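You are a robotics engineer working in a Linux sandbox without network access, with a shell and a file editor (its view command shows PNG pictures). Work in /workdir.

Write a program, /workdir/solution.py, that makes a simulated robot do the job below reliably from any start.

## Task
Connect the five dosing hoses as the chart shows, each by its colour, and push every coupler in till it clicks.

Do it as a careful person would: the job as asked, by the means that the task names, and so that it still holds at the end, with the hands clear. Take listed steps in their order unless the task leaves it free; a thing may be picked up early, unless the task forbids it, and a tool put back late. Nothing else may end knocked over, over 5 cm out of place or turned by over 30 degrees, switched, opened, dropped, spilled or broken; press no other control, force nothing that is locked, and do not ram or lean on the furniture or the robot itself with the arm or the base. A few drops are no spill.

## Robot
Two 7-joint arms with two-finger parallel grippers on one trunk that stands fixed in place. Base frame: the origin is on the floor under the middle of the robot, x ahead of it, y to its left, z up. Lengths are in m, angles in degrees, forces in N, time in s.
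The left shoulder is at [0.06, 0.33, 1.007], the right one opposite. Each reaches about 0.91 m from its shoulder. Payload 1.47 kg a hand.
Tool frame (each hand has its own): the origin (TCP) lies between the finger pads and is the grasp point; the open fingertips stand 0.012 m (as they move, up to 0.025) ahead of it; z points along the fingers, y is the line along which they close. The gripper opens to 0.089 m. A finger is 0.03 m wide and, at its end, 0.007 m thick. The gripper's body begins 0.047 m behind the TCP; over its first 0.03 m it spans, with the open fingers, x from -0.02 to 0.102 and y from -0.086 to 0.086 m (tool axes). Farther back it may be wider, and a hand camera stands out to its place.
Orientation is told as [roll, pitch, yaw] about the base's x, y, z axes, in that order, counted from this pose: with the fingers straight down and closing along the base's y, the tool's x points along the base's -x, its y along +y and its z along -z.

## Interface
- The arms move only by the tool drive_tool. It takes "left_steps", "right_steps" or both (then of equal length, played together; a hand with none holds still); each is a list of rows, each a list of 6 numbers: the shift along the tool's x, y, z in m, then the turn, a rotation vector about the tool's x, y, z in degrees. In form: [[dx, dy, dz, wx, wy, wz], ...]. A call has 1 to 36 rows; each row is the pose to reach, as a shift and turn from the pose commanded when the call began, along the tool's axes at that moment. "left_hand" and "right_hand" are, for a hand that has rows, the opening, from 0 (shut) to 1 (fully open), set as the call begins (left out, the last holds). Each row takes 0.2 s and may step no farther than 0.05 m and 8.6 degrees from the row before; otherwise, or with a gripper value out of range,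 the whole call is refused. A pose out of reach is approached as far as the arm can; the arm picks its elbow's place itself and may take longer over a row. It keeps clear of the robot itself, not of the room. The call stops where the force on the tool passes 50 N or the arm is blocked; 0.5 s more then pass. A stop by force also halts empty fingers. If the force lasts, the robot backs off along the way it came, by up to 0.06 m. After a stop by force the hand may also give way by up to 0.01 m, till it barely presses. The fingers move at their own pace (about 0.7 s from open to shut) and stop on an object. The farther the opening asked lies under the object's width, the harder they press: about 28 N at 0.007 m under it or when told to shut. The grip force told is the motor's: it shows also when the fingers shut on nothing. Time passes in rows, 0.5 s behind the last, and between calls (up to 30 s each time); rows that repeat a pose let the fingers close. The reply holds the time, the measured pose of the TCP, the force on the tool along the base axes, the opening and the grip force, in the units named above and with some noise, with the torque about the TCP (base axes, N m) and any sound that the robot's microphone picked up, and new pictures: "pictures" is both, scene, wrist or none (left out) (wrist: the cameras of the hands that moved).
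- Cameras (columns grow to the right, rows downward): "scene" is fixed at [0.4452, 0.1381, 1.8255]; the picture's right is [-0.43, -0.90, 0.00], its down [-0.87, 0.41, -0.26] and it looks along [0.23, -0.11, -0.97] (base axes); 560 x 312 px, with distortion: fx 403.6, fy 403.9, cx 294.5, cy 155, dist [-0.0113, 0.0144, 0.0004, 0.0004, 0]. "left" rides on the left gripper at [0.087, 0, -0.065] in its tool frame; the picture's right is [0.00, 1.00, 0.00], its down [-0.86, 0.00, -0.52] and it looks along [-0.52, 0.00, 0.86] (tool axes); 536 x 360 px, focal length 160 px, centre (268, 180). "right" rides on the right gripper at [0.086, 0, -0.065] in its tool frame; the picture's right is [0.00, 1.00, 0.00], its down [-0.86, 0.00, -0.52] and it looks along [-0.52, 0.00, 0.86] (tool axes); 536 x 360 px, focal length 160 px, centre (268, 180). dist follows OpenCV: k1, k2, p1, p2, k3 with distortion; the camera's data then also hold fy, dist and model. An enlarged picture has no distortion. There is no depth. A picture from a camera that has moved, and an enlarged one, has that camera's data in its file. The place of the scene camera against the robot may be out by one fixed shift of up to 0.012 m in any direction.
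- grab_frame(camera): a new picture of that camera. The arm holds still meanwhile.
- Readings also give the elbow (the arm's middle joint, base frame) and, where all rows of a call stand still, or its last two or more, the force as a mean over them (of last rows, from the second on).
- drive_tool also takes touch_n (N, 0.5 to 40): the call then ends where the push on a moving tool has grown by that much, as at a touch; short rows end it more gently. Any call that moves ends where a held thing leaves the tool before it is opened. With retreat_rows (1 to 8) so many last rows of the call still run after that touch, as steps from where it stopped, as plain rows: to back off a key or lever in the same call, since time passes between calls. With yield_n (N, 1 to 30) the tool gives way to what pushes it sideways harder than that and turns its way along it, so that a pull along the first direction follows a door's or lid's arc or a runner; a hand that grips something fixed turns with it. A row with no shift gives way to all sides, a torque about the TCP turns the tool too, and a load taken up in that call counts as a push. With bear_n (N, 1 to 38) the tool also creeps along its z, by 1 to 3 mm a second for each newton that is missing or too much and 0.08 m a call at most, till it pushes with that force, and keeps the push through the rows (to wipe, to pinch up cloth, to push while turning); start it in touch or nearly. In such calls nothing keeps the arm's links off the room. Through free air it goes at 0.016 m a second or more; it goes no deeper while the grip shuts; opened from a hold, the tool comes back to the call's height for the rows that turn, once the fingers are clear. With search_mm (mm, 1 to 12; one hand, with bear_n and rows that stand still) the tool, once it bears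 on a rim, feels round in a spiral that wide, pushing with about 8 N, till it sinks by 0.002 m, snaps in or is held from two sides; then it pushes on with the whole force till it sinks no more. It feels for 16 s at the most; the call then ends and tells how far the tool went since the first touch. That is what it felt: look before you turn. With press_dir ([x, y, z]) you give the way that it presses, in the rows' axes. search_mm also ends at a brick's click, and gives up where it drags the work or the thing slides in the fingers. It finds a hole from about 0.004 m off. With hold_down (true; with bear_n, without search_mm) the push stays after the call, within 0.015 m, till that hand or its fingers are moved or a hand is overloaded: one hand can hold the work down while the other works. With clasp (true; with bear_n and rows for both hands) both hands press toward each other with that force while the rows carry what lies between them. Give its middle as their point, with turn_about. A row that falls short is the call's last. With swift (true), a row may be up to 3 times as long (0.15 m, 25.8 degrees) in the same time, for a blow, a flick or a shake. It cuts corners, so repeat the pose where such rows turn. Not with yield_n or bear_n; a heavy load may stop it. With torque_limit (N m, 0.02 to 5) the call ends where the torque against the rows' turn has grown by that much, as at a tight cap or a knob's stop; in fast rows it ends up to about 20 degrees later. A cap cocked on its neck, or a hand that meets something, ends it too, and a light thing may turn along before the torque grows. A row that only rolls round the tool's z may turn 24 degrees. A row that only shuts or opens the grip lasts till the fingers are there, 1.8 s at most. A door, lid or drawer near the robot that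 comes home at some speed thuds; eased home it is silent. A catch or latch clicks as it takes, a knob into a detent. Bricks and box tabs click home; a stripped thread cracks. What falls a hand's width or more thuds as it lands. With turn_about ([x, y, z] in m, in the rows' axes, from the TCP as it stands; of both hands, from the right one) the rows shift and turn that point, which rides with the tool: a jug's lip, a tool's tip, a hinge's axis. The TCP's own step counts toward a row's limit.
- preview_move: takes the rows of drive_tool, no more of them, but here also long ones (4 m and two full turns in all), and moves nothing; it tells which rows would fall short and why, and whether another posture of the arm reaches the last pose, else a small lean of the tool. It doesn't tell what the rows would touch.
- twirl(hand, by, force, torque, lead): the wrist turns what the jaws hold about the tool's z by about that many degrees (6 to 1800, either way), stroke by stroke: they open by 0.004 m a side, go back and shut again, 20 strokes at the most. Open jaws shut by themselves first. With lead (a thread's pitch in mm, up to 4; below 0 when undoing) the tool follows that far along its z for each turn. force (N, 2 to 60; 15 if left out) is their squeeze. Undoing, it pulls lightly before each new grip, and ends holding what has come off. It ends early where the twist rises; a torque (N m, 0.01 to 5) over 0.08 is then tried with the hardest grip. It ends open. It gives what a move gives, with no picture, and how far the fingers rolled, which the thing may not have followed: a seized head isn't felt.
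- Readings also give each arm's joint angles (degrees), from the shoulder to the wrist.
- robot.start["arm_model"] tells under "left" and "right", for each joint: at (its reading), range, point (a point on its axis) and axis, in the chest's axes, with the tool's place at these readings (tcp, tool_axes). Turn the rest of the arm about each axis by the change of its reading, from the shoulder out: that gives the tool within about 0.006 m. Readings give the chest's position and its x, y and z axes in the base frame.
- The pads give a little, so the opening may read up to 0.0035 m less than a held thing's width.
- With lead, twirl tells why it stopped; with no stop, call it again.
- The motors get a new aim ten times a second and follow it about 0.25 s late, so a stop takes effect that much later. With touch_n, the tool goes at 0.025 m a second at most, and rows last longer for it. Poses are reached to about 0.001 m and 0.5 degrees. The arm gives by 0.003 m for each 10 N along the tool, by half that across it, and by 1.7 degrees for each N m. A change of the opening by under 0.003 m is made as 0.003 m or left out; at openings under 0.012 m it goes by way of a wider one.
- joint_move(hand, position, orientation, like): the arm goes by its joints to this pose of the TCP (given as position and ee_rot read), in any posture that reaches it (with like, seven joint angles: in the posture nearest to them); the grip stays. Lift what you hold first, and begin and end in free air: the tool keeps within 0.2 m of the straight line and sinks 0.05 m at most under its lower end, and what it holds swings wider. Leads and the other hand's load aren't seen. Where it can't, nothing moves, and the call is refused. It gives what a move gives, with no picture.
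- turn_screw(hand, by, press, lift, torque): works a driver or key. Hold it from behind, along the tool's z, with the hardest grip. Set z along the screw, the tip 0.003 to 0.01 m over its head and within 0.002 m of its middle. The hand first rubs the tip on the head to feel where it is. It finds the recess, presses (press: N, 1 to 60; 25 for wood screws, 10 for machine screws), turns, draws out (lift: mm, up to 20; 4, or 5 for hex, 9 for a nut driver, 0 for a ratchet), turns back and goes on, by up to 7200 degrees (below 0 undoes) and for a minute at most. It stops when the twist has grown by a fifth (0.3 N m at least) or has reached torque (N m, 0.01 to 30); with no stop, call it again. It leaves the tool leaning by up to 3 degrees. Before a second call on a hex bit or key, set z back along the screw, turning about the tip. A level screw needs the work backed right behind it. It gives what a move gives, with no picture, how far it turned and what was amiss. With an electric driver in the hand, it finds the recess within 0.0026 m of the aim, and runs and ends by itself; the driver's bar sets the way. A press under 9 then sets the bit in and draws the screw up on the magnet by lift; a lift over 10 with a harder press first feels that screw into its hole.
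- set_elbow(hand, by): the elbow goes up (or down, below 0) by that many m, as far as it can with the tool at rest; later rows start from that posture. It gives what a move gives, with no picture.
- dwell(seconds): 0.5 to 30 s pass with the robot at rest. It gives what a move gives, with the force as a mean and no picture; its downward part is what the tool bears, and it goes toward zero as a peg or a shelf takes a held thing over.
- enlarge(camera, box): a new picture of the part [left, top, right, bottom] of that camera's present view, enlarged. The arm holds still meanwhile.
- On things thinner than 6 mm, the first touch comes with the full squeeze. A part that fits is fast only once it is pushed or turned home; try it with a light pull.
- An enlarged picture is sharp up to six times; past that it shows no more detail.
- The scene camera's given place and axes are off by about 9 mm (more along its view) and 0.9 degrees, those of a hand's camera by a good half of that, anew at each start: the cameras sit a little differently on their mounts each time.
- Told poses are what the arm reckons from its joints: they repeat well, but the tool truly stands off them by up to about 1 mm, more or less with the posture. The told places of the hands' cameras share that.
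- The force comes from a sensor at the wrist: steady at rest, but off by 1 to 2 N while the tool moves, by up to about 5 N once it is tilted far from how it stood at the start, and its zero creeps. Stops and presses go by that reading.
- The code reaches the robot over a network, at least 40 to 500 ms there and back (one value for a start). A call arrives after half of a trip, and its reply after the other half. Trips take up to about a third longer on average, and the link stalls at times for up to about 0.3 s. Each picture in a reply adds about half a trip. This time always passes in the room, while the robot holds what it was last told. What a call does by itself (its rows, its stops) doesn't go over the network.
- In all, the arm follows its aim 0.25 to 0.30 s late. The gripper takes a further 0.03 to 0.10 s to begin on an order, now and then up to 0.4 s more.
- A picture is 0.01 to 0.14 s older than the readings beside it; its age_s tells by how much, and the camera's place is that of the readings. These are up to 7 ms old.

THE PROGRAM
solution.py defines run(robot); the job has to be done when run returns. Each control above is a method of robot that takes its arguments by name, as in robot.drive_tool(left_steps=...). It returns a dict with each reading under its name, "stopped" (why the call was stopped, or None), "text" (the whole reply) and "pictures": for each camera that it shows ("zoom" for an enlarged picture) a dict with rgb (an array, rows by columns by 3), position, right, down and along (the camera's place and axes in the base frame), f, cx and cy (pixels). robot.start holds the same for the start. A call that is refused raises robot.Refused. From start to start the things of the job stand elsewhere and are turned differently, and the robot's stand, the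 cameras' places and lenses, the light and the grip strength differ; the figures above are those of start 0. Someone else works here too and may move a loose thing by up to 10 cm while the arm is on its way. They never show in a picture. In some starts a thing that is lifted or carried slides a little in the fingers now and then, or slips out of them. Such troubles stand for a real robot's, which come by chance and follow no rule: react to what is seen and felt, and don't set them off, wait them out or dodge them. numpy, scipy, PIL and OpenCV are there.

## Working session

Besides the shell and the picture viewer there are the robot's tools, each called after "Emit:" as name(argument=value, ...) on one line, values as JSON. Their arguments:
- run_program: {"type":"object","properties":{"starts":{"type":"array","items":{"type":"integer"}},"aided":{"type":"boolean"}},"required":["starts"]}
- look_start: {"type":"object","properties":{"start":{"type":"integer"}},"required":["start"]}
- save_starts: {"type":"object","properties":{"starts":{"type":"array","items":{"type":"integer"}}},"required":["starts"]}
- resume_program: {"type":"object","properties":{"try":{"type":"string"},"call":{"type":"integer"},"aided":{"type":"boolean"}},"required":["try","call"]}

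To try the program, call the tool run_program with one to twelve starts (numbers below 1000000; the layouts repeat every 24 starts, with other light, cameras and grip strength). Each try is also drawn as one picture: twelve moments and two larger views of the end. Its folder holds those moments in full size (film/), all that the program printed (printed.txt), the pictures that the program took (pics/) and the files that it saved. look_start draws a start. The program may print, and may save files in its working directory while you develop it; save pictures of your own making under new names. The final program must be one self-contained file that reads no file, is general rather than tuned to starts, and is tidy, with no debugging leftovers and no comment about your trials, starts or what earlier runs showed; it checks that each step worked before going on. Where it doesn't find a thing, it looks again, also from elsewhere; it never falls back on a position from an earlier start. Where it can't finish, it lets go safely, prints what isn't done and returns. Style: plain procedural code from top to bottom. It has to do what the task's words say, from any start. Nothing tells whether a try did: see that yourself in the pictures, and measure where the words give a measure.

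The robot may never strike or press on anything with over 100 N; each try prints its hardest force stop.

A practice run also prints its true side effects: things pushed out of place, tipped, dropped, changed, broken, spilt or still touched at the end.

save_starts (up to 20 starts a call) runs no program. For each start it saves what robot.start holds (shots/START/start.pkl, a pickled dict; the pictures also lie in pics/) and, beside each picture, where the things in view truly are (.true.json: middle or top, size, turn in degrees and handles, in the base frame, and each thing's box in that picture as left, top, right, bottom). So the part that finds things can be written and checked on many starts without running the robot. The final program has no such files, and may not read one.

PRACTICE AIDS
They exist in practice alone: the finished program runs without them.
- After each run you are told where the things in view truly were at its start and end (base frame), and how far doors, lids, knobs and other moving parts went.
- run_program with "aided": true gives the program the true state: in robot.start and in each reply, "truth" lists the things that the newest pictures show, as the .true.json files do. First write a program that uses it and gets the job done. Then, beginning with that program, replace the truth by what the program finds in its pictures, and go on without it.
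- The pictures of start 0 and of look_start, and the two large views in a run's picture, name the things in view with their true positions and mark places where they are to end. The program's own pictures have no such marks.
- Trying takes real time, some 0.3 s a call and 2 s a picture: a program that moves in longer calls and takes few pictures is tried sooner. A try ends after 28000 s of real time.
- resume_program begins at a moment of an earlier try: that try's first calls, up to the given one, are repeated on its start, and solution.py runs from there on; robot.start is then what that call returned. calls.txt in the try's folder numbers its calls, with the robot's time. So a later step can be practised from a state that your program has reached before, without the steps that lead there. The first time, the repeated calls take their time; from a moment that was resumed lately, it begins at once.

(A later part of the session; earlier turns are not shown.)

```bash
cd /workdir; cat src/e_act.py
```

```text
# ---------------------------------------------------------------- taking a coupler

def crowding(points, pictures, colour):
    """For rows of points, how many lie on a hose or coupler of another colour in every picture."""
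    others = [np.any([colour_mask(picture, hues) for other, hues in HUES.items() if other != colour], 0)
              for picture in pictures]
    return np.min([sample(np.float32(mask), project(picture, points)) for mask, picture in zip(others, pictures)], 0).sum(-1)


def grip_place(coupler, frames, depth, offset):
    return coupler['centre'] - offset * coupler['axis'] - (FINGER_END - depth) * frames[..., 2]


def plan_grip(hand, coupler, pictures, colour, lean_costs, offset):
    """The best way to grip that far behind a coupler's middle: tool axes, how far the fingertips pass its axis, a cost."""
    centre, axis = coupler['centre'], coupler['axis']
    sides = turn(axis, np.arange(0, 360, 5)) @ axes_along(axis)[:, 0]
    options = [(grip_frame(axis, side, lean), lean) for side in sides[sides[:, 2] > -0.25] for lean in lean_costs]
    frames, leans = (np.array(column) for column in zip(*options))
    depths, rooms = np.full(len(frames), np.nan), np.zeros(len(frames))
    for depth in np.arange(0.009, -0.0025 if offset == GRIP_OFFSET else 0.0065, -0.001):
        todo = np.flatnonzero(np.isnan(depths))
        places = grip_place(coupler, frames[todo], depth, offset)
        table, things = hand_clearance(places, frames[todo], PICK_GAP)
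        things = np.minimum(things, hand_clearance(places - 0.03 * frames[todo, :, 2], frames[todo], PICK_GAP)[1])
        fits = (table > 0.0002) & (things > 0.002)
        depths[todo[fits]], rooms[todo[fits]] = depth, things[fits]
    if np.isnan(depths).all():
        return dict(cost=np.inf)
    frames, leans, rooms, depths = (values[np.isfinite(depths)] for values in (frames, leans, rooms, depths))
    places = grip_place(coupler, frames, depths[:, None], offset)
    joints, strain = inverse(hand, places, frames)
    strain = np.maximum(strain, inverse(hand, places - 0.05 * frames[:, :, 2], frames)[1])
    swept = np.array(np.meshgrid([-0.014, 0, 0.014], [-0.018, -0.012, 0.012, 0.018], [0.023, 0.018, 0.01, 0, -0.015, -0.03]))
    in_way = crowding(places[:, None] + swept.reshape(3, -1).T @ frames.transpose(0, 2, 1), pictures, colour)
    swing = np.array([swing_between(frame, grip_frame(-Z, -X, lean)) for frame, lean in zip(frames, leans)])
    costs = (strain + [lean_costs[lean] for lean in leans] + 2.5 * (1 - depths / 0.009) ** 2
             + np.clip(1 - rooms / 0.008, 0, 1) + np.sqrt(0.5 * in_way) + swing / 250
             + 0.5 * (np.abs(joints[:, 5]) < 12) + np.clip(1 - forearm_clearance(hand, joints) / 0.015, 0, None) * 6)
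    for place, frame in S['tried']:
        costs += (np.linalg.norm(place - centre) < 0.01) * (angle_between(frames[:, :, 2], frame[:, 2]) < 10)
    best = costs.argmin()
    return dict(hand=hand, frame=frames[best], depth=depths[best], offset=offset, cost=costs[best])


def seen_from(pose, coupler):
    place, frame = pose
    return placed(frame.T @ (coupler['centre'] - place), frame.T @ coupler['axes'])


def held_coupler(hand):
    """The held coupler's pose in the room."""
    (place, frame), held = tool_pose(hand), S['held'][hand]
    return placed(place + frame @ held['centre'], frame @ held['axes'])


def fit_held(picture, colour, coupler, frame):
    """The pose of a coupler between the fingers, where it may have slid or tipped."""
    def fit(start):
        return fit_edges([picture], colour, start, frame, [0.002, 0.0008, 0.002], [1.2, 4, 2])
    fits = [fit(placed(coupler['centre'], turn(frame[:, 1], tip) @ coupler['axes'])) for tip in (0, -9, 9)]
    fits.append(fit(max(fits, key=lambda fit: fit['edges'])))
    return max(fits, key=lambda fit: fit['edges'])


def check_hold(hand, colour):
    """Feels that the coupler is still between the fingers and sees how it sits there."""
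    if not 0.013 < S['now'][hand + '_finger_gap'] < 0.0205:
        raise RuntimeError('the %s coupler is not between the fingers' % colour)
    coupler, pose = held_coupler(hand), tool_pose(hand)
    coupler = fit_held(close_picture(hand, coupler['centre'], 4), colour, coupler, pose[1])
    if coupler['edges'] < 15 or coupler['match'] < 0.3:
        raise RuntimeError('the %s coupler does not sit in the fingers as it should' % colour)
    S['held'][hand] = seen_from(pose, coupler)


def fingers_short(held):
    """How far the fingers end short of the front of the hexagon."""
    return (held['centre'] - [-0.015, 0, FINGER_END]) @ held['axis'] + BODY_FRONT


def well_held(held, depth):
    """Whether the fingers pass the coupler's axis by that much and leave its nose free to go all the way in."""
    passed = (FINGER_END * Z - held['centre']) @ np.cross(Y, held['axis'])
    return passed > depth and 0.0005 < fingers_short(held) < 0.02 and -0.09 < held['axis'][2] < 0.65


def take(grip, colour, coupler, least_depth):
    """Shuts the fingers on the hexagon of a coupler, or on the hose behind it."""
    hand, frame = grip['hand'], grip['frame']
    S['tried'].append((coupler['centre'], frame))
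    use(hand)
    if abs(S['now'][hand + '_finger_gap'] - PICK_GAP) > 0.002:
        set_gap(hand, PICK_GAP)
    ready = grip_place(coupler, frame, grip['depth'], grip['offset']) - 0.05 * frame[:, 2]
    travel(hand, ready, frame)
    picture = close_picture(hand, coupler['centre'], 3)
    again = settled(fit_edges([picture], colour, coupler, np.eye(3), [0.001, 0.001, 0.0005], [1, 1, 1]))
    if certainty(again) < 1.15:
        raise RuntimeError('the %s coupler no longer lies where it was' % colour)
    place = grip_place(again, frame, grip['depth'], grip['offset'])
    glide(hand, place - 0.022 * frame[:, 2], frame)
    glide(hand, place + 0.002 * frame[:, 2], frame, stride=0.003, touch_n=3)
    if grip['depth'] + (tool_pose(hand)[0] - place) @ frame[:, 2] < least_depth:
        glide(hand, ready)
        raise RuntimeError('the fingers met something beside the %s coupler' % colour)
    if not (0.014 if grip['offset'] == GRIP_OFFSET else 0.0015) < set_gap(hand, 0) < 0.0205:
        let_go(hand)
        raise RuntimeError('the fingers missed the %s coupler' % colour)
    S['held'][hand] = seen_from(tool_pose(hand), again)
    S['held'][hand]['centre'][1] = 0


def lift(hand, height):
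    if glide(hand, tool_pose(hand)[0] + height * Z, stride=0.004, touch_n=20)['stopped']:
        raise RuntimeError('the coupler did not come up with the fingers')


def let_go(hand):
    set_gap(hand, RELEASE_GAP)
    S['held'].pop(hand, None)
    place, frame = tool_pose(hand)
    glide(hand, place - 0.04 * frame[:, 2] + 0.005 * Z, stride=0.02)


def lay_pose(hand, colour, pictures, axis, y, way):
    """A clear spot of the table's front near that y, or rather beyond it, and the tool's pose to leave the coupler there."""
    held, (low, high) = S['held'][hand], S['foot'][1] + TABLE[:, 1] + [0.04, -0.07]
    rest, y = S['foot'][2] + FLAT_RADIUS + (NOSE_END - FLAT_RADIUS) * abs(axis[2]), np.clip(y, low, high)
    spots = np.array([[S['foot'][0] - back, along, rest] for back in np.arange(0.075, 0.17, 0.005)
                      for along in np.unique(np.clip(y + way * np.arange(-0.04, 0.121, 0.02), low, high))])
    from_above = np.tile(grip_frame(axis, Z - 0.1 * X, 5), (len(spots), 1, 1))
    next_places = grip_place(dict(centre=spots, axis=axis), from_above, 0.005, GRIP_OFFSET)
    next_room = hand_clearance(next_places, from_above, PICK_GAP)[1]
    around = np.array(np.meshgrid(*[np.arange(-0.024, 0.025, 0.004)] * 2, [S['foot'][2] + 0.004 - rest])).reshape(3, -1).T
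    spot_costs = (np.abs(spots[:, 1] - y) / 0.05 + np.sqrt(crowding(spots[:, None] + around, pictures, colour))
                  + np.clip(1 - next_room / 0.008, 0, None) * 2)
    order = np.argsort(spot_costs)[:60]
    spots, spot_costs, options = spots[order], spot_costs[order], []
    for frame in turn(axis, np.arange(-90, 91, 10)) @ holding_frame(held, axis, 0.01 * X - Z):
        places, frames = spots - frame @ held['centre'], np.tile(frame, (len(spots), 1, 1))
        raised = np.clip(0.028 - headroom(places, frames), 0, None)
        places[:, 2] += raised
        joints, strain = inverse(hand, places, frames)
        room = np.minimum(hand_clearance(places, frames, RELEASE_GAP)[1], forearm_clearance(hand, joints))
        costs = (spot_costs + strain + np.clip(1 - room / 0.008, 0, None) + 50 * (room < 0.002) + 60 * raised
                 + 2 * abs(frame[2, 1]) + swing_between(tool_pose(hand)[1], frame) / 100)
        options.append((costs.min(), spots[costs.argmin()], places[costs.argmin()], frame))
    return min(options, key=lambda option: option[0])[1:]


def put_down(hand, colour, index, pictures, draw):
    """Lays the held coupler down. A loose hose is drawn after it rather than pushed, a plugged one is left slack."""
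    (taken, frame), centre, other = S['tried'][-1], held_coupler(hand)['centre'], sum(S['chart'][colour]) - index
    axis = frame @ S['held'][hand]['axis']
    if other in S['plugged']:
        way, y = np.sign(S['sockets'][other, 1] - taken[1]), taken[1]
    else:
        way = np.sign(taken[1] - S['guess'][other][1])
        axis, y = unit(axis * [1, 1, 0] + 0.3 * way * Y), centre[1] + draw * way
    spot, place, frame = lay_pose(hand, colour, pictures, axis, y, way)
    glide(hand, tool_pose(hand)[0] + 0.7 * draw * Z - max(0, centre[0] - S['foot'][0] + 0.08) * X, stride=0.02)
    travel(hand, place + 0.03 * Z, frame, stray=0.04)
    glide(hand, place - 0.006 * Z, stride=0.003, touch_n=3)
    let_go(hand)
    S['guess'][index] = spot


# ---------------------------------------------------------------- plugging it in

def plug_frame(hand, socket, held):
    """Tool axes that set a held coupler upright in a socket, from the front where the arm has room, and their cost."""
    headings = np.arange(-45, 46, 5.0)
    frames = turn(Z, headings) @ holding_frame(held, -Z, X)
    places = socket + BODY_FRONT * Z - frames @ held['centre']
    joints, strain = inverse(hand, places, frames)
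    room = np.min(hand_clearance(places + 0.012 * Z, frames, RELEASE_GAP), 0)
    costs = (strain + 0.4 * (headings / 45) ** 2 + np.clip(1 - room / 0.015, 0, None) * 3
             + np.clip(1 - forearm_clearance(hand, joints) / 0.03, 0, None) ** 2 * 8)
    return frames[costs.argmin()], costs.min()


def plugging_leans(hand, coupler, socket):
    """Leans of the fingers with which this hand could plug the coupler in, and what each costs.

    A coupler that its hose holds up tips back between the fingers as it is lifted."""
    tip = 5 if coupler['axis'][2] < -0.2 else 0
    costs = {}
    for lean in (3 + tip, 10, 16, 22, 28):
        axis = turn(Y, lean - tip) @ -X
        cost = plug_frame(hand, socket, dict(centre=GRIP_OFFSET * axis + 0.018 * Z, axis=axis))[1]
        if cost < 4:
            costs[lean] = cost + abs(lean - tip - 10) / 30
    return costs


def carry(hand, index, upright, slant):
    """Takes the held coupler low along the front of the station, sets it nearly upright, and stops short of its socket.

    It slants toward its hose and toward the front, so that a free end swings out over the open table."""
    socket, held, start, now = S['sockets'][index], S['held'][hand], held_coupler(hand), tool_pose(hand)
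    side = np.sign(start['centre'][1] - socket[1] - 0.2 * start['axis'][1])
    slanted = turn(unit([0.87 * np.sign(start['axis'][1]), -0.5, 0]), slant) @ upright
    height = NOSE_END + (0.022 if index < len(CAN_HUES) else 0.012)
    options = [(socket + [-back, aside * side, height], frame, 15 * (back - 0.05) + 0.8 * (aside < 0) + extra)
               for aside in (0.06, -0.06) for back in (0.05, 0.07) for frame, extra in ((slanted, 0), (upright, 1.5))]
    stops, frames, costs = (np.array(column) for column in zip(*options))
    joints, strain = inverse(hand, stops - frames @ held['centre'], frames)
    best = (costs + strain + np.clip(1 - arm_clearance(hand, joints, PICK_GAP) / 0.015, 0, None) * 3).argmin()
    stop, frame = stops[best], frames[best]
    lane = np.array([np.clip(start['centre'][0], socket[0] - 0.13, socket[0] - 0.07), *stop[1:]])
    frames = np.array([between(now, (now[0], frame), share)[1] for share in (0.65, 0.5, 0.35, 0.8)])
    places = lane - frames @ held['centre']
    best = (inverse(hand, places, frames)[1] + [0, 0.2, 0.4, 0.4]).argmin()
    travel(hand, places[best], frames[best], stray=0.03)
    travel(hand, stop - frame @ held['centre'], frame, stray=0.02)
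    if np.linalg.norm(S['now'][hand + '_ft_force']) > 12:
        raise RuntimeError('the hose is caught')


def sight_socket(hand, index):
    """The socket's place as seen from where the hand waits; None if its can has been moved, whose new place is noted."""
    known = S['sockets'][index]
    picture = close_picture(hand, known, 2.5)
    ways = unit(rays(picture, socket_pixels(picture, known[2], known[:2] - 0.02, known[:2] + 0.02)[:, :2]))
    spots = picture['position'] + ways * (ways @ (known - picture['position']))[:, None]
    misses = np.linalg.norm(spots - known, axis=1)
    if np.any(misses < 0.004):
        return spots[misses.argmin()]
    spot = can_socket(wide_picture(hand), index) if index < len(CAN_HUES) else None
    if spot is None or np.linalg.norm(spot - known) < 0.004:
        return known.copy()
    S['sockets'][index] = spot
    return None


def set_nose(hand, socket):
    """Brings the nose to the socket along the camera's line of sight, the one way in which its place is least sure.

    Returns the upward force that the wrist read just before the touch."""
    held = S['held'][hand]
    frame, tip = plug_frame(hand, socket, held)[0], held['centre'] + NOSE_END * held['axis']
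    picture, pose = S['lens'][hand]
    sight = frame @ (tip - pose[1].T @ (picture['position'] - pose[0]))
    place, way = socket - frame @ tip, sight / -sight[2]
    glide(hand, place - 0.009 * way, frame, stride=0.02)
    idle = S['now'][hand + '_ft_force'][2]
    glide(hand, place + 0.003 * way, frame, stride=0.0015, touch_n=2.5)
    return idle


def clicked(reply):
    return any(line.startswith('heard') and ('snap' in line or 'click' in line) for line in reply['text'].split('\n'))


def push(hand, force, stride):
    """Pushes straight down till that force is reached; true if the coupler was heard to click."""
    return clicked(glide(hand, tool_pose(hand)[0] - 35 * stride * Z, stride=stride, touch_n=force))


def nose_depth(hand, socket):
    return socket[2] + NOSE_END - held_coupler(hand)['centre'][2]


def find_hole(hand, socket, width):
    """Lets the nose down into the socket, feeling round for it if the nose stands on the rim; true if it clicked."""
    rim = max(nose_depth(hand, socket), 0)
    heard = push(hand, 7, 0.0015)
    if nose_depth(hand, socket) > rim + 0.0018:
        return heard
    return clicked(note(S['robot'].drive_tool(**{hand + '_steps': [[0.0] * 6] * 3}, bear_n=10, search_mm=width,
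                                              press_dir=(tool_pose(hand)[1].T @ -Z).tolist())))


def press_home(hand, socket, heard):
    """Pushes a coupler whose nose is in the socket till it has clicked and is seated; true if it clicked.

    One that binds rights itself when the fingers open, and a grip higher up makes good what they have slid."""
    if not heard and nose_depth(hand, socket) < 0.003:
        return False
    if push(hand, 25, 0.0015) or heard:
        return True
    for _ in range(2):
        if nose_depth(hand, socket) > 0.007 and np.linalg.norm((held_coupler(hand)['centre'] - socket)[:2]) < 0.006:
            set_gap(hand, 0.022)
            glide(hand, tool_pose(hand)[0] + max(0.003, nose_depth(hand, socket) - 0.011) * Z)
            if set_gap(hand, 0) < 0.013:
                raise RuntimeError('the coupler has fallen out of the socket')
            heard |= push(hand, 25 if heard else 32, 0.0015)
    return heard


def holds(hand, idle):
    """Tries the coupler with a light pull, unless the hand pulls on it already."""
    start, pull = tool_pose(hand)[0], max(0.0, idle - S['now'][hand + '_ft_force'][2])
    if pull > 2.5:
        return True
    reply = glide(hand, start + 0.02 * Z, stride=0.001, touch_n=4 - pull)
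    return bool(reply['stopped']) and tool_pose(hand)[0][2] - start[2] < 0.003


def plug_in(hand, colour, index):
    for _ in range(3):
        frame, cost = plug_frame(hand, S['sockets'][index], S['held'][hand])
        if cost > 6:
            raise RuntimeError('the %s arm has no room at the socket with this grip' % hand)
        carry(hand, index, frame, 12 if len(open_sockets(colour)) == 2 else 0)
        socket = sight_socket(hand, index)
        if socket is not None:
            break
    else:
        raise RuntimeError('the can does not stay in its place')
    for width in (5, 7, 10):
        check_hold(hand, colour)
        if not well_held(S['held'][hand], -0.002):
            raise RuntimeError('the %s coupler has slid in the fingers' % colour)
        idle = set_nose(hand, socket)
        if press_home(hand, socket, find_hole(hand, socket, width)) and holds(hand, idle):
            S['plugged'][index] = colour
            S['sockets'][index, :2] = (socket[:2] + held_coupler(hand)['centre'][:2]) / 2
            return let_go(hand)
        lift(hand, max(0.002, nose_depth(hand, socket) + 0.012))
    raise RuntimeError('the %s coupler did not click in' % colour)
```

```bash
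cd /workdir; cat src/a_head.py src/b_move.py
```

```text
"""Connects the five dosing hoses as the chart shows and pushes every coupler home."""
from functools import lru_cache

import cv2
import numpy as np
from scipy import ndimage
from scipy.optimize import least_squares
from scipy.spatial.transform import Rotation as Rot

X, Y, Z = np.eye(3)
SIDE = {'left': 1, 'right': -1}
TOOL_DOWN = np.diag([-1.0, 1.0, -1.0])
HUES = {'yellow': (41, 72), 'blue': (211, 236), 'red': (-18, 11), 'purple': (252, 292), 'green': (115, 162)}

# A coupler, along its axis from its middle toward the nose: hose, ferrule, coloured hexagon, nose.
FERRULE_END, BODY_BACK, BODY_FRONT, NOSE_END = -0.027, -0.019, 0.013, 0.027
FLAT_RADIUS, CORNER_RADIUS = 0.008, 0.00924
HEXAGON = [(BODY_BACK, 0.0055), (-0.0149, CORNER_RADIUS), (0.0115, CORNER_RADIUS), (BODY_FRONT, 0.0078)]
ROUND_RIMS = [(FERRULE_END, 0.003), (FERRULE_END, 0.0042), (BODY_BACK, 0.0048), (BODY_FRONT, 0.0036), (0.0261, 0.0031)]
PROFILE = np.array(ROUND_RIMS[:3] + HEXAGON + ROUND_RIMS[3:4] + [(0.025, 0.0036), (NOSE_END, 0.002), (NOSE_END, 0)])

# The fixed sockets from left to right (pump, injector block, water point), measured from the foot of the
# water point, and the solid parts of the dosing station as boxes in the same measure.
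FIXED_SOCKETS = np.array([[-0.004, y, 0.0703] for y in (0.541, 0.469, 0.381, 0.309)]
                         + [[0.0, y, 0.0453] for y in (0.193, 0.140, 0.087)] + [[0.0, 0.0, 0.0703]])
TABLE = np.array([[-0.2, -0.07, -0.08], [0.45, 0.925, 0.0]])
FIXTURES = np.array([
    [[-0.040, 0.265, 0.0], [0.106, 0.585, 0.070]],    # pump
    [[0.035, 0.305, 0.0], [0.106, 0.545, 0.095]],     # its rotors
    [[-0.035, 0.060, 0.0], [0.025, 0.220, 0.045]],    # injector block
    [[0.025, 0.085, 0.0], [0.090, 0.195, 0.035]],     # its pipes
    [[-0.017, -0.012, 0.0], [0.017, 0.012, 0.070]],   # water point
    [[-0.012, -0.017, 0.0], [0.012, 0.017, 0.070]],
    [[0.130, -0.070, 0.0], [0.450, 0.600, 0.400]],    # room for the chart's stand
    [[-0.250, 0.930, -0.5], [0.450, 1.500, 0.190]],   # the machine beside the table
])
CAN_HUES = [(41, 72), (190, 214)]   # the yellow can has socket 0, the blue can socket 1
CAN_HEIGHT = 0.156
CAN_BOXES = np.array([[[-0.034, -0.058, -0.156], [0.125, 0.058, -0.020]], [[-0.024, -0.024, -0.03], [0.024, 0.024, 0.0]],
                      [[0.030, -0.025, -0.03], [0.125, 0.025, 0.012]]])
PLUGGED_BOX = np.array([[-0.009, -0.009, 0.0], [0.009, 0.009, 0.055]])

# Pairs of places to look from: back, aside and up from the point looked at, and the pitch of the tool.
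FRONT_VIEWS = (0.17, -0.07, 0.10, 26), (0.11, 0.07, 0.16, 22)
TOP_VIEWS = (0.13, -0.07, 0.16, 22), (0.02, 0.04, 0.22, 20)

FINGER_END = 0.025
PICK_GAP, RELEASE_GAP, FULL_GAP = 0.023, 0.03, 0.089
GRIP_OFFSET = 0.009   # the middle of a held coupler lies this far ahead of the middle of the pads
HOSE_OFFSETS = 0.045, 0.06, 0.075   # and this far where it is taken by its hose

# What is known so far: the robot's latest readings, the cameras' offsets, sockets, hoses.
S = {}


# ---------------------------------------------------------------- geometry

def unit(v):
    v = np.asarray(v, float)
    return v / np.linalg.norm(v, axis=-1, keepdims=True)


def turn(axis, degrees):
    return Rot.from_rotvec(np.multiply.outer(np.radians(degrees), axis)).as_matrix()


def angle_between(a, b):
    return np.degrees(np.arccos(np.clip(np.sum(unit(a) * unit(b), -1), -1, 1)))


def tool_frame(roll, pitch, yaw):
    return Rot.from_euler('xyz', [roll, pitch, yaw], degrees=True).as_matrix() @ TOOL_DOWN


def grip_frame(axis, side, lean):
    """Tool axes for a coupler with this axis, taken from that side, the fingers leaning to its nose."""
    side = unit(side - np.dot(side, axis) * axis)
    cos, sin = np.cos(np.radians(lean)), np.sin(np.radians(lean))
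    x, z = -axis * cos - side * sin, axis * sin - side * cos
    return np.column_stack([x, np.cross(z, x), z])


def holding_frame(held, axis, ahead):
    """Tool axes that give a held coupler this axis, with the fingers pointing about that way."""
    def triad(first, second):
        second = unit(second - np.dot(second, first) * first)
        return np.column_stack([first, second, np.cross(first, second)])
    return triad(axis, ahead) @ triad(held['axis'], Z).T


def between(start, end, share):
    """The pose that share of the way from one pose to another."""
    swing = Rot.from_matrix(start[1].T @ end[1]).as_rotvec()
    return start[0] + share * (end[0] - start[0]), start[1] @ Rot.from_rotvec(share * swing).as_matrix()


def swing_between(a, b):
    return np.degrees(Rot.from_matrix(a.T @ b).magnitude())


# ---------------------------------------------------------------- the arms

def forward(hand, joints):
    """TCP places, tool axes, joint points and joint axes for rows of joint angles."""
    model = S['arm_model'][hand]
    change = np.radians(np.atleast_2d(joints) - model['at'])
    rot, shift = np.tile(np.eye(3), (len(change), 1, 1)), np.tile(S['chest'], (len(change), 1))
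    points, axes = [], []
    for point, axis, angle in zip(np.array(model['point']), unit(model['axis']), change.T[:, :, None, None]):
        points.append(rot @ point + shift)
        axes.append(rot @ axis)
        skew = np.cross(np.eye(3), axis)
        rot = rot @ (np.eye(3) + np.sin(angle) * skew + (1 - np.cos(angle)) * skew @ skew)
        shift = points[-1] - rot @ point
    return rot @ model['tcp'] + shift, rot @ np.transpose(model['tool_axes']), np.stack(points, 1), np.stack(axes, 1)


def joint_limits(hand):
    low, high = np.transpose(S['arm_model'][hand]['range']) + [[4], [-4]]
    return np.maximum(low, [-120, -90, -80, 25, -85, -180, -180]), np.minimum(high, [120, 110, 80, 168, 85, 180, 180])


def inverse(hand, places, frames):
    """Joint angles (elbow up, forearm little rolled) for tool poses, and their strain: inf where out of reach."""
    places, frames = np.reshape(places, (-1, 3)), np.reshape(frames, (-1, 3, 3))
    count = len(places)
    places, frames = np.tile(places, (2, 1)), np.tile(frames, (2, 1, 1))
    joints = np.repeat([[0.0, 20, 0, 100, 0, 55, 0], [0.0, 30, 0, 115, 0, -35, 0]], count, 0)
    low, high = joint_limits(hand)
    for left in np.linspace(1, 0, 40):
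        place, frame, points, axes = forward(hand, joints)
        miss = np.hstack([places - place, 0.3 * Rot.from_matrix(frames @ frame.transpose(0, 2, 1)).as_rotvec()])
        slope = np.concatenate([np.cross(axes, place[:, None] - points), 0.3 * axes], 2)
        pull = (np.array([0, 0, 1, 0, 0.6, 0, 0]) * (0.08 * left ** 3 + 1e-4)) ** 2
        push = np.einsum('nij,nj->ni', slope, miss) - pull * np.radians(joints)
        slope[((joints <= low) & (push < 0)) | ((joints >= high) & (push > 0))] = 0
        push = np.einsum('nij,nj->ni', slope, miss) - pull * np.radians(joints)
        stiffness = slope @ slope.transpose(0, 2, 1) + np.diag(pull + 1e-4 * (left + 0.02))
        step = np.degrees(np.linalg.solve(stiffness, push[..., None])[..., 0])
        joints = np.clip(joints + step / np.maximum(1, np.abs(step).max(1, keepdims=True) / 25), low, high)
    strain = (joints[:, 2] / 60) ** 2 + (joints[:, 4] / 80) ** 2
    strain += (np.clip(1 - np.minimum(joints - low, high - joints) / 15, 0, 1) ** 2).sum(1)
    strain[np.linalg.norm(miss, axis=1) > 0.001] = np.inf
    best = strain.reshape(2, count).argmin(0) * count + np.arange(count)
    return joints[best], strain[best]


def note(reply):
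    S['now'].update(reply)
    return reply


def tool_pose(hand):
    return np.array(S['now'][hand + '_position'], float), tool_frame(*S['now'][hand + '_ee_rot'])


@lru_cache
def hand_spheres(gap):
    """Spheres (x, y, z, radius) in the tool frame along the edges of fingers, linkage, body and camera."""
    half = gap / 2
    finger = [[0.015, half, FINGER_END, 0], [0.015, half + 0.007, FINGER_END, 0], [0.015, half + 0.007, 0.016, 0],
              [0.015, half + 0.013, 0.014, 0], [0.015, half + 0.016, -0.022, 0.001],
              [0.019, 0.053 + 0.86 * min(half, 0.03), -0.045, 0.002], [0.022, 0.052, -0.065, 0.004],
              [0.04, 0.052, -0.15, 0.006]]
    edges = [np.multiply(finger, [x, y, 1, 1]) for x in (-1, 0, 1) for y in (-1, 1)]
    edges += [[[x, -0.052, -0.048, 0.003], [x, 0.052, -0.048, 0.003]] for x in (-0.022, 0.022)]
    edges += [[[-0.057, y, -0.086, 0.005], [-0.057, y, -0.122, 0.005]] for y in (-0.03, 0, 0.03)]
    edges += [[[0.04, 0, -0.1, 0.012], [0.094, 0, -0.083, 0.024]], [[0, 0, -0.16, 0.052], [0, 0, -0.27, 0.052]]]
    spheres = []
    for edge in edges:
        for a, b in zip(np.array(edge[:-1]), np.array(edge[1:])):
            spheres += list(np.linspace(a, b, 2 + int(np.linalg.norm(b - a) / (0.012 + 3 * a[3]))))
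    return np.unique(np.round(spheres, 5), axis=0)


def fixture_boxes():
    boxes = list(S['foot'] + FIXTURES)
    for socket in S['sockets'][:2]:
        boxes += list(socket + CAN_BOXES) if np.isfinite(socket).all() else []
    return boxes


def box_distance(points, boxes):
    """How far points lie from the nearest box; below zero inside one."""
    nearest = np.full(np.shape(points)[:-1], np.inf)
    for low, high in boxes:
        out = np.maximum(low - points, points - high)
        nearest = np.minimum(nearest, np.linalg.norm(np.maximum(out, 0), axis=-1) + np.minimum(out.max(-1), 0))
    return nearest


def clearance(points, radii):
    """For each row of spheres, the room to the table and the room to the things on it."""
    things = fixture_boxes() + [S['sockets'][i] + PLUGGED_BOX for i in S['plugged']]
    return ((box_distance(points, [S['foot'] + TABLE]) - radii).min(-1), (box_distance(points, things) - radii).min(-1))


def hand_clearance(places, frames, gap, held=None):
    spheres = hand_spheres(gap)
    if held:
        spheres = np.vstack([spheres, [*held['centre'] + (NOSE_END - 0.004) * held['axis'], 0.004]])
    return clearance(np.reshape(places, (-1, 1, 3)) + spheres[:, :3] @ np.reshape(frames, (-1, 3, 3)).transpose(0, 2, 1),
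                     spheres[:, 3])


def headroom(places, frames):
    """How high the open hand stands over the table behind its fingers, where it could sweep loose hoses along."""
    spheres = hand_spheres(RELEASE_GAP)
    spheres = spheres[spheres[:, 2] < -0.015]
    return (places[:, 2:] + frames[:, 2] @ spheres[:, :3].T - spheres[:, 3]).min(1) - S['foot'][2]


def forearm_clearance(hand, joints):
    points, axes = forward(hand, joints)[2:]
    wrist = points[:, 5:6] + axes[:, 5:6] * [[-0.03], [0.03]]
    return np.min(clearance(np.hstack([wrist, np.linspace(points[:, 5], points[:, 3], 5, axis=1)]), 0.052), 0)


def arm_clearance(hand, joints, gap):
    if 'foot' not in S:
        return np.ones(len(joints))
    places, frames = forward(hand, joints)[:2]
    return np.min([*hand_clearance(places, frames, gap, S['held'].get(hand)), forearm_clearance(hand, joints)], 0)


def glide(hand, place, frame=None, gap=None, stride=0.04, **options):
    """A straight move of the tool; returns the reply."""
    start, axes = tool_pose(hand)
    swing = np.zeros(3) if frame is None else Rot.from_matrix(axes.T @ frame).as_rotvec(degrees=True)
    step = np.r_[axes.T @ (place - start), swing]
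    count = int(min(35, 1 + max(np.linalg.norm(step[:3]) / stride, np.linalg.norm(swing) / 7)))
    rows = [(step * (i + 1) / count).tolist() for i in range(count)]
    if gap is not None:
        options[hand + '_hand'] = gap / FULL_GAP
    options[hand + '_steps'] = rows if 'touch_n' in options else rows + rows[-1:]
    reply = note(S['robot'].drive_tool(**options))
    if reply['stopped'] and 'touch_n' not in options:
        raise RuntimeError('the %s hand met something: %s' % (hand, reply['stopped']))
    return reply


def set_gap(hand, gap):
    note(S['robot'].drive_tool(**{hand + '_steps': [[0.0] * 6] * 2, hand + '_hand': gap / FULL_GAP}))
    return S['now'][hand + '_finger_gap']


def shifted(hand, joints, place):
    """The posture with the TCP moved to a place by shoulder and elbow alone."""
    joints, free = np.array(joints, float), [0, 1, 3]
    for _ in range(8):
        (now,), _, (points,), (axes,) = forward(hand, joints)
        slope = np.cross(axes, now - points)[free]
        joints[free] += np.degrees(np.linalg.solve(slope @ slope.T + 1e-3 * np.eye(3), slope @ (place - now)))
    return np.clip(joints, *joint_limits(hand))


def hop(hand, goal, pose=None, stray=0.12, splits=3):
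    """Goes to a posture, in as many hops as it takes to stay clear and near the straight line.

    The wrist is bent far back by a straight move, since a move by the joints may swing the elbow round for that."""
    gap = S['now'][hand + '_finger_gap']
    path = np.linspace(S['now'][hand + '_joint angles'], goal, 15)
    places, frames = forward(hand, path)[:2]
    bow = np.linalg.norm(places[:, None] - np.linspace(places[0], places[-1], 60), axis=2).min(1).max()
    level = places[:, 2].min() > min(places[0, 2], places[-1, 2]) - min(0.03, stray / 2)
    room = arm_clearance(hand, path, gap)
    clear = bow < stray and level and room.min() > min(0.025, room[0] - 0.004, room[-1] - 0.004)
    bent, straight = goal[5] < -55, path[0, 5] < -15 and bow < 0.02
    if (clear and (straight or not bent)) or not splits:
        if room.min() < min(0.001, room[0] - 0.003, room[-1] - 0.003):
            raise RuntimeError('no clear way for the %s arm' % hand)
        place, frame = pose or (places[-1], frames[-1])
        if bent and straight:
            return glide(hand, place, frame, stride=0.015)
        angles = Rot.from_matrix(frame @ TOOL_DOWN).as_euler('xyz', degrees=True)
        try:
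            reply = note(S['robot'].joint_move(hand=hand, position=place.tolist(), orientation=angles.tolist(),
                                               like=goal.tolist()))
        except S['robot'].Refused:
            if not splits:
                return glide(hand, place, frame)
        else:
            if reply['stopped']:
                raise RuntimeError('the %s arm met something: %s' % (hand, reply['stopped']))
            return reply
    middles = [shifted(hand, path[7], (places[0] + places[-1]) / 2 + k * np.array([-0.006, 0, 0.012])) for k in range(8)]
    rooms = np.minimum(arm_clearance(hand, middles, gap), min(0.04, max(room[0], room[-1])))
    hop(hand, middles[rooms.argmax()], None, stray, splits - 1)
    return hop(hand, goal, pose, stray, splits - 1)


def travel(hand, place, frame, stray=0.12):
    (goal,), (strain,) = inverse(hand, place, frame)
    if not np.isfinite(strain):
        raise RuntimeError('the %s arm does not reach %s' % (hand, np.round(place, 2)))
    hop(hand, goal, (np.array(place, float), frame), stray)


def facing(hand, place, pitch):
    """Tool axes that point straight away from the shoulder, raised by an angle from straight down, camera on top."""
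    away = place - S['chest'] - S['arm_model'][hand]['point'][0]
    return tool_frame(0, pitch, 180 + np.degrees(np.arctan2(away[1], away[0])))


def park(hand):
    place = np.array([0.38, SIDE[hand] * 0.52, 1.06])
    if np.linalg.norm(tool_pose(hand)[0] - place) > 0.02:
        travel(hand, place, facing(hand, place, 15))


def use(hand):
    """Gets the other arm out of this one's way."""
    park('left' if hand == 'right' else 'right')
```

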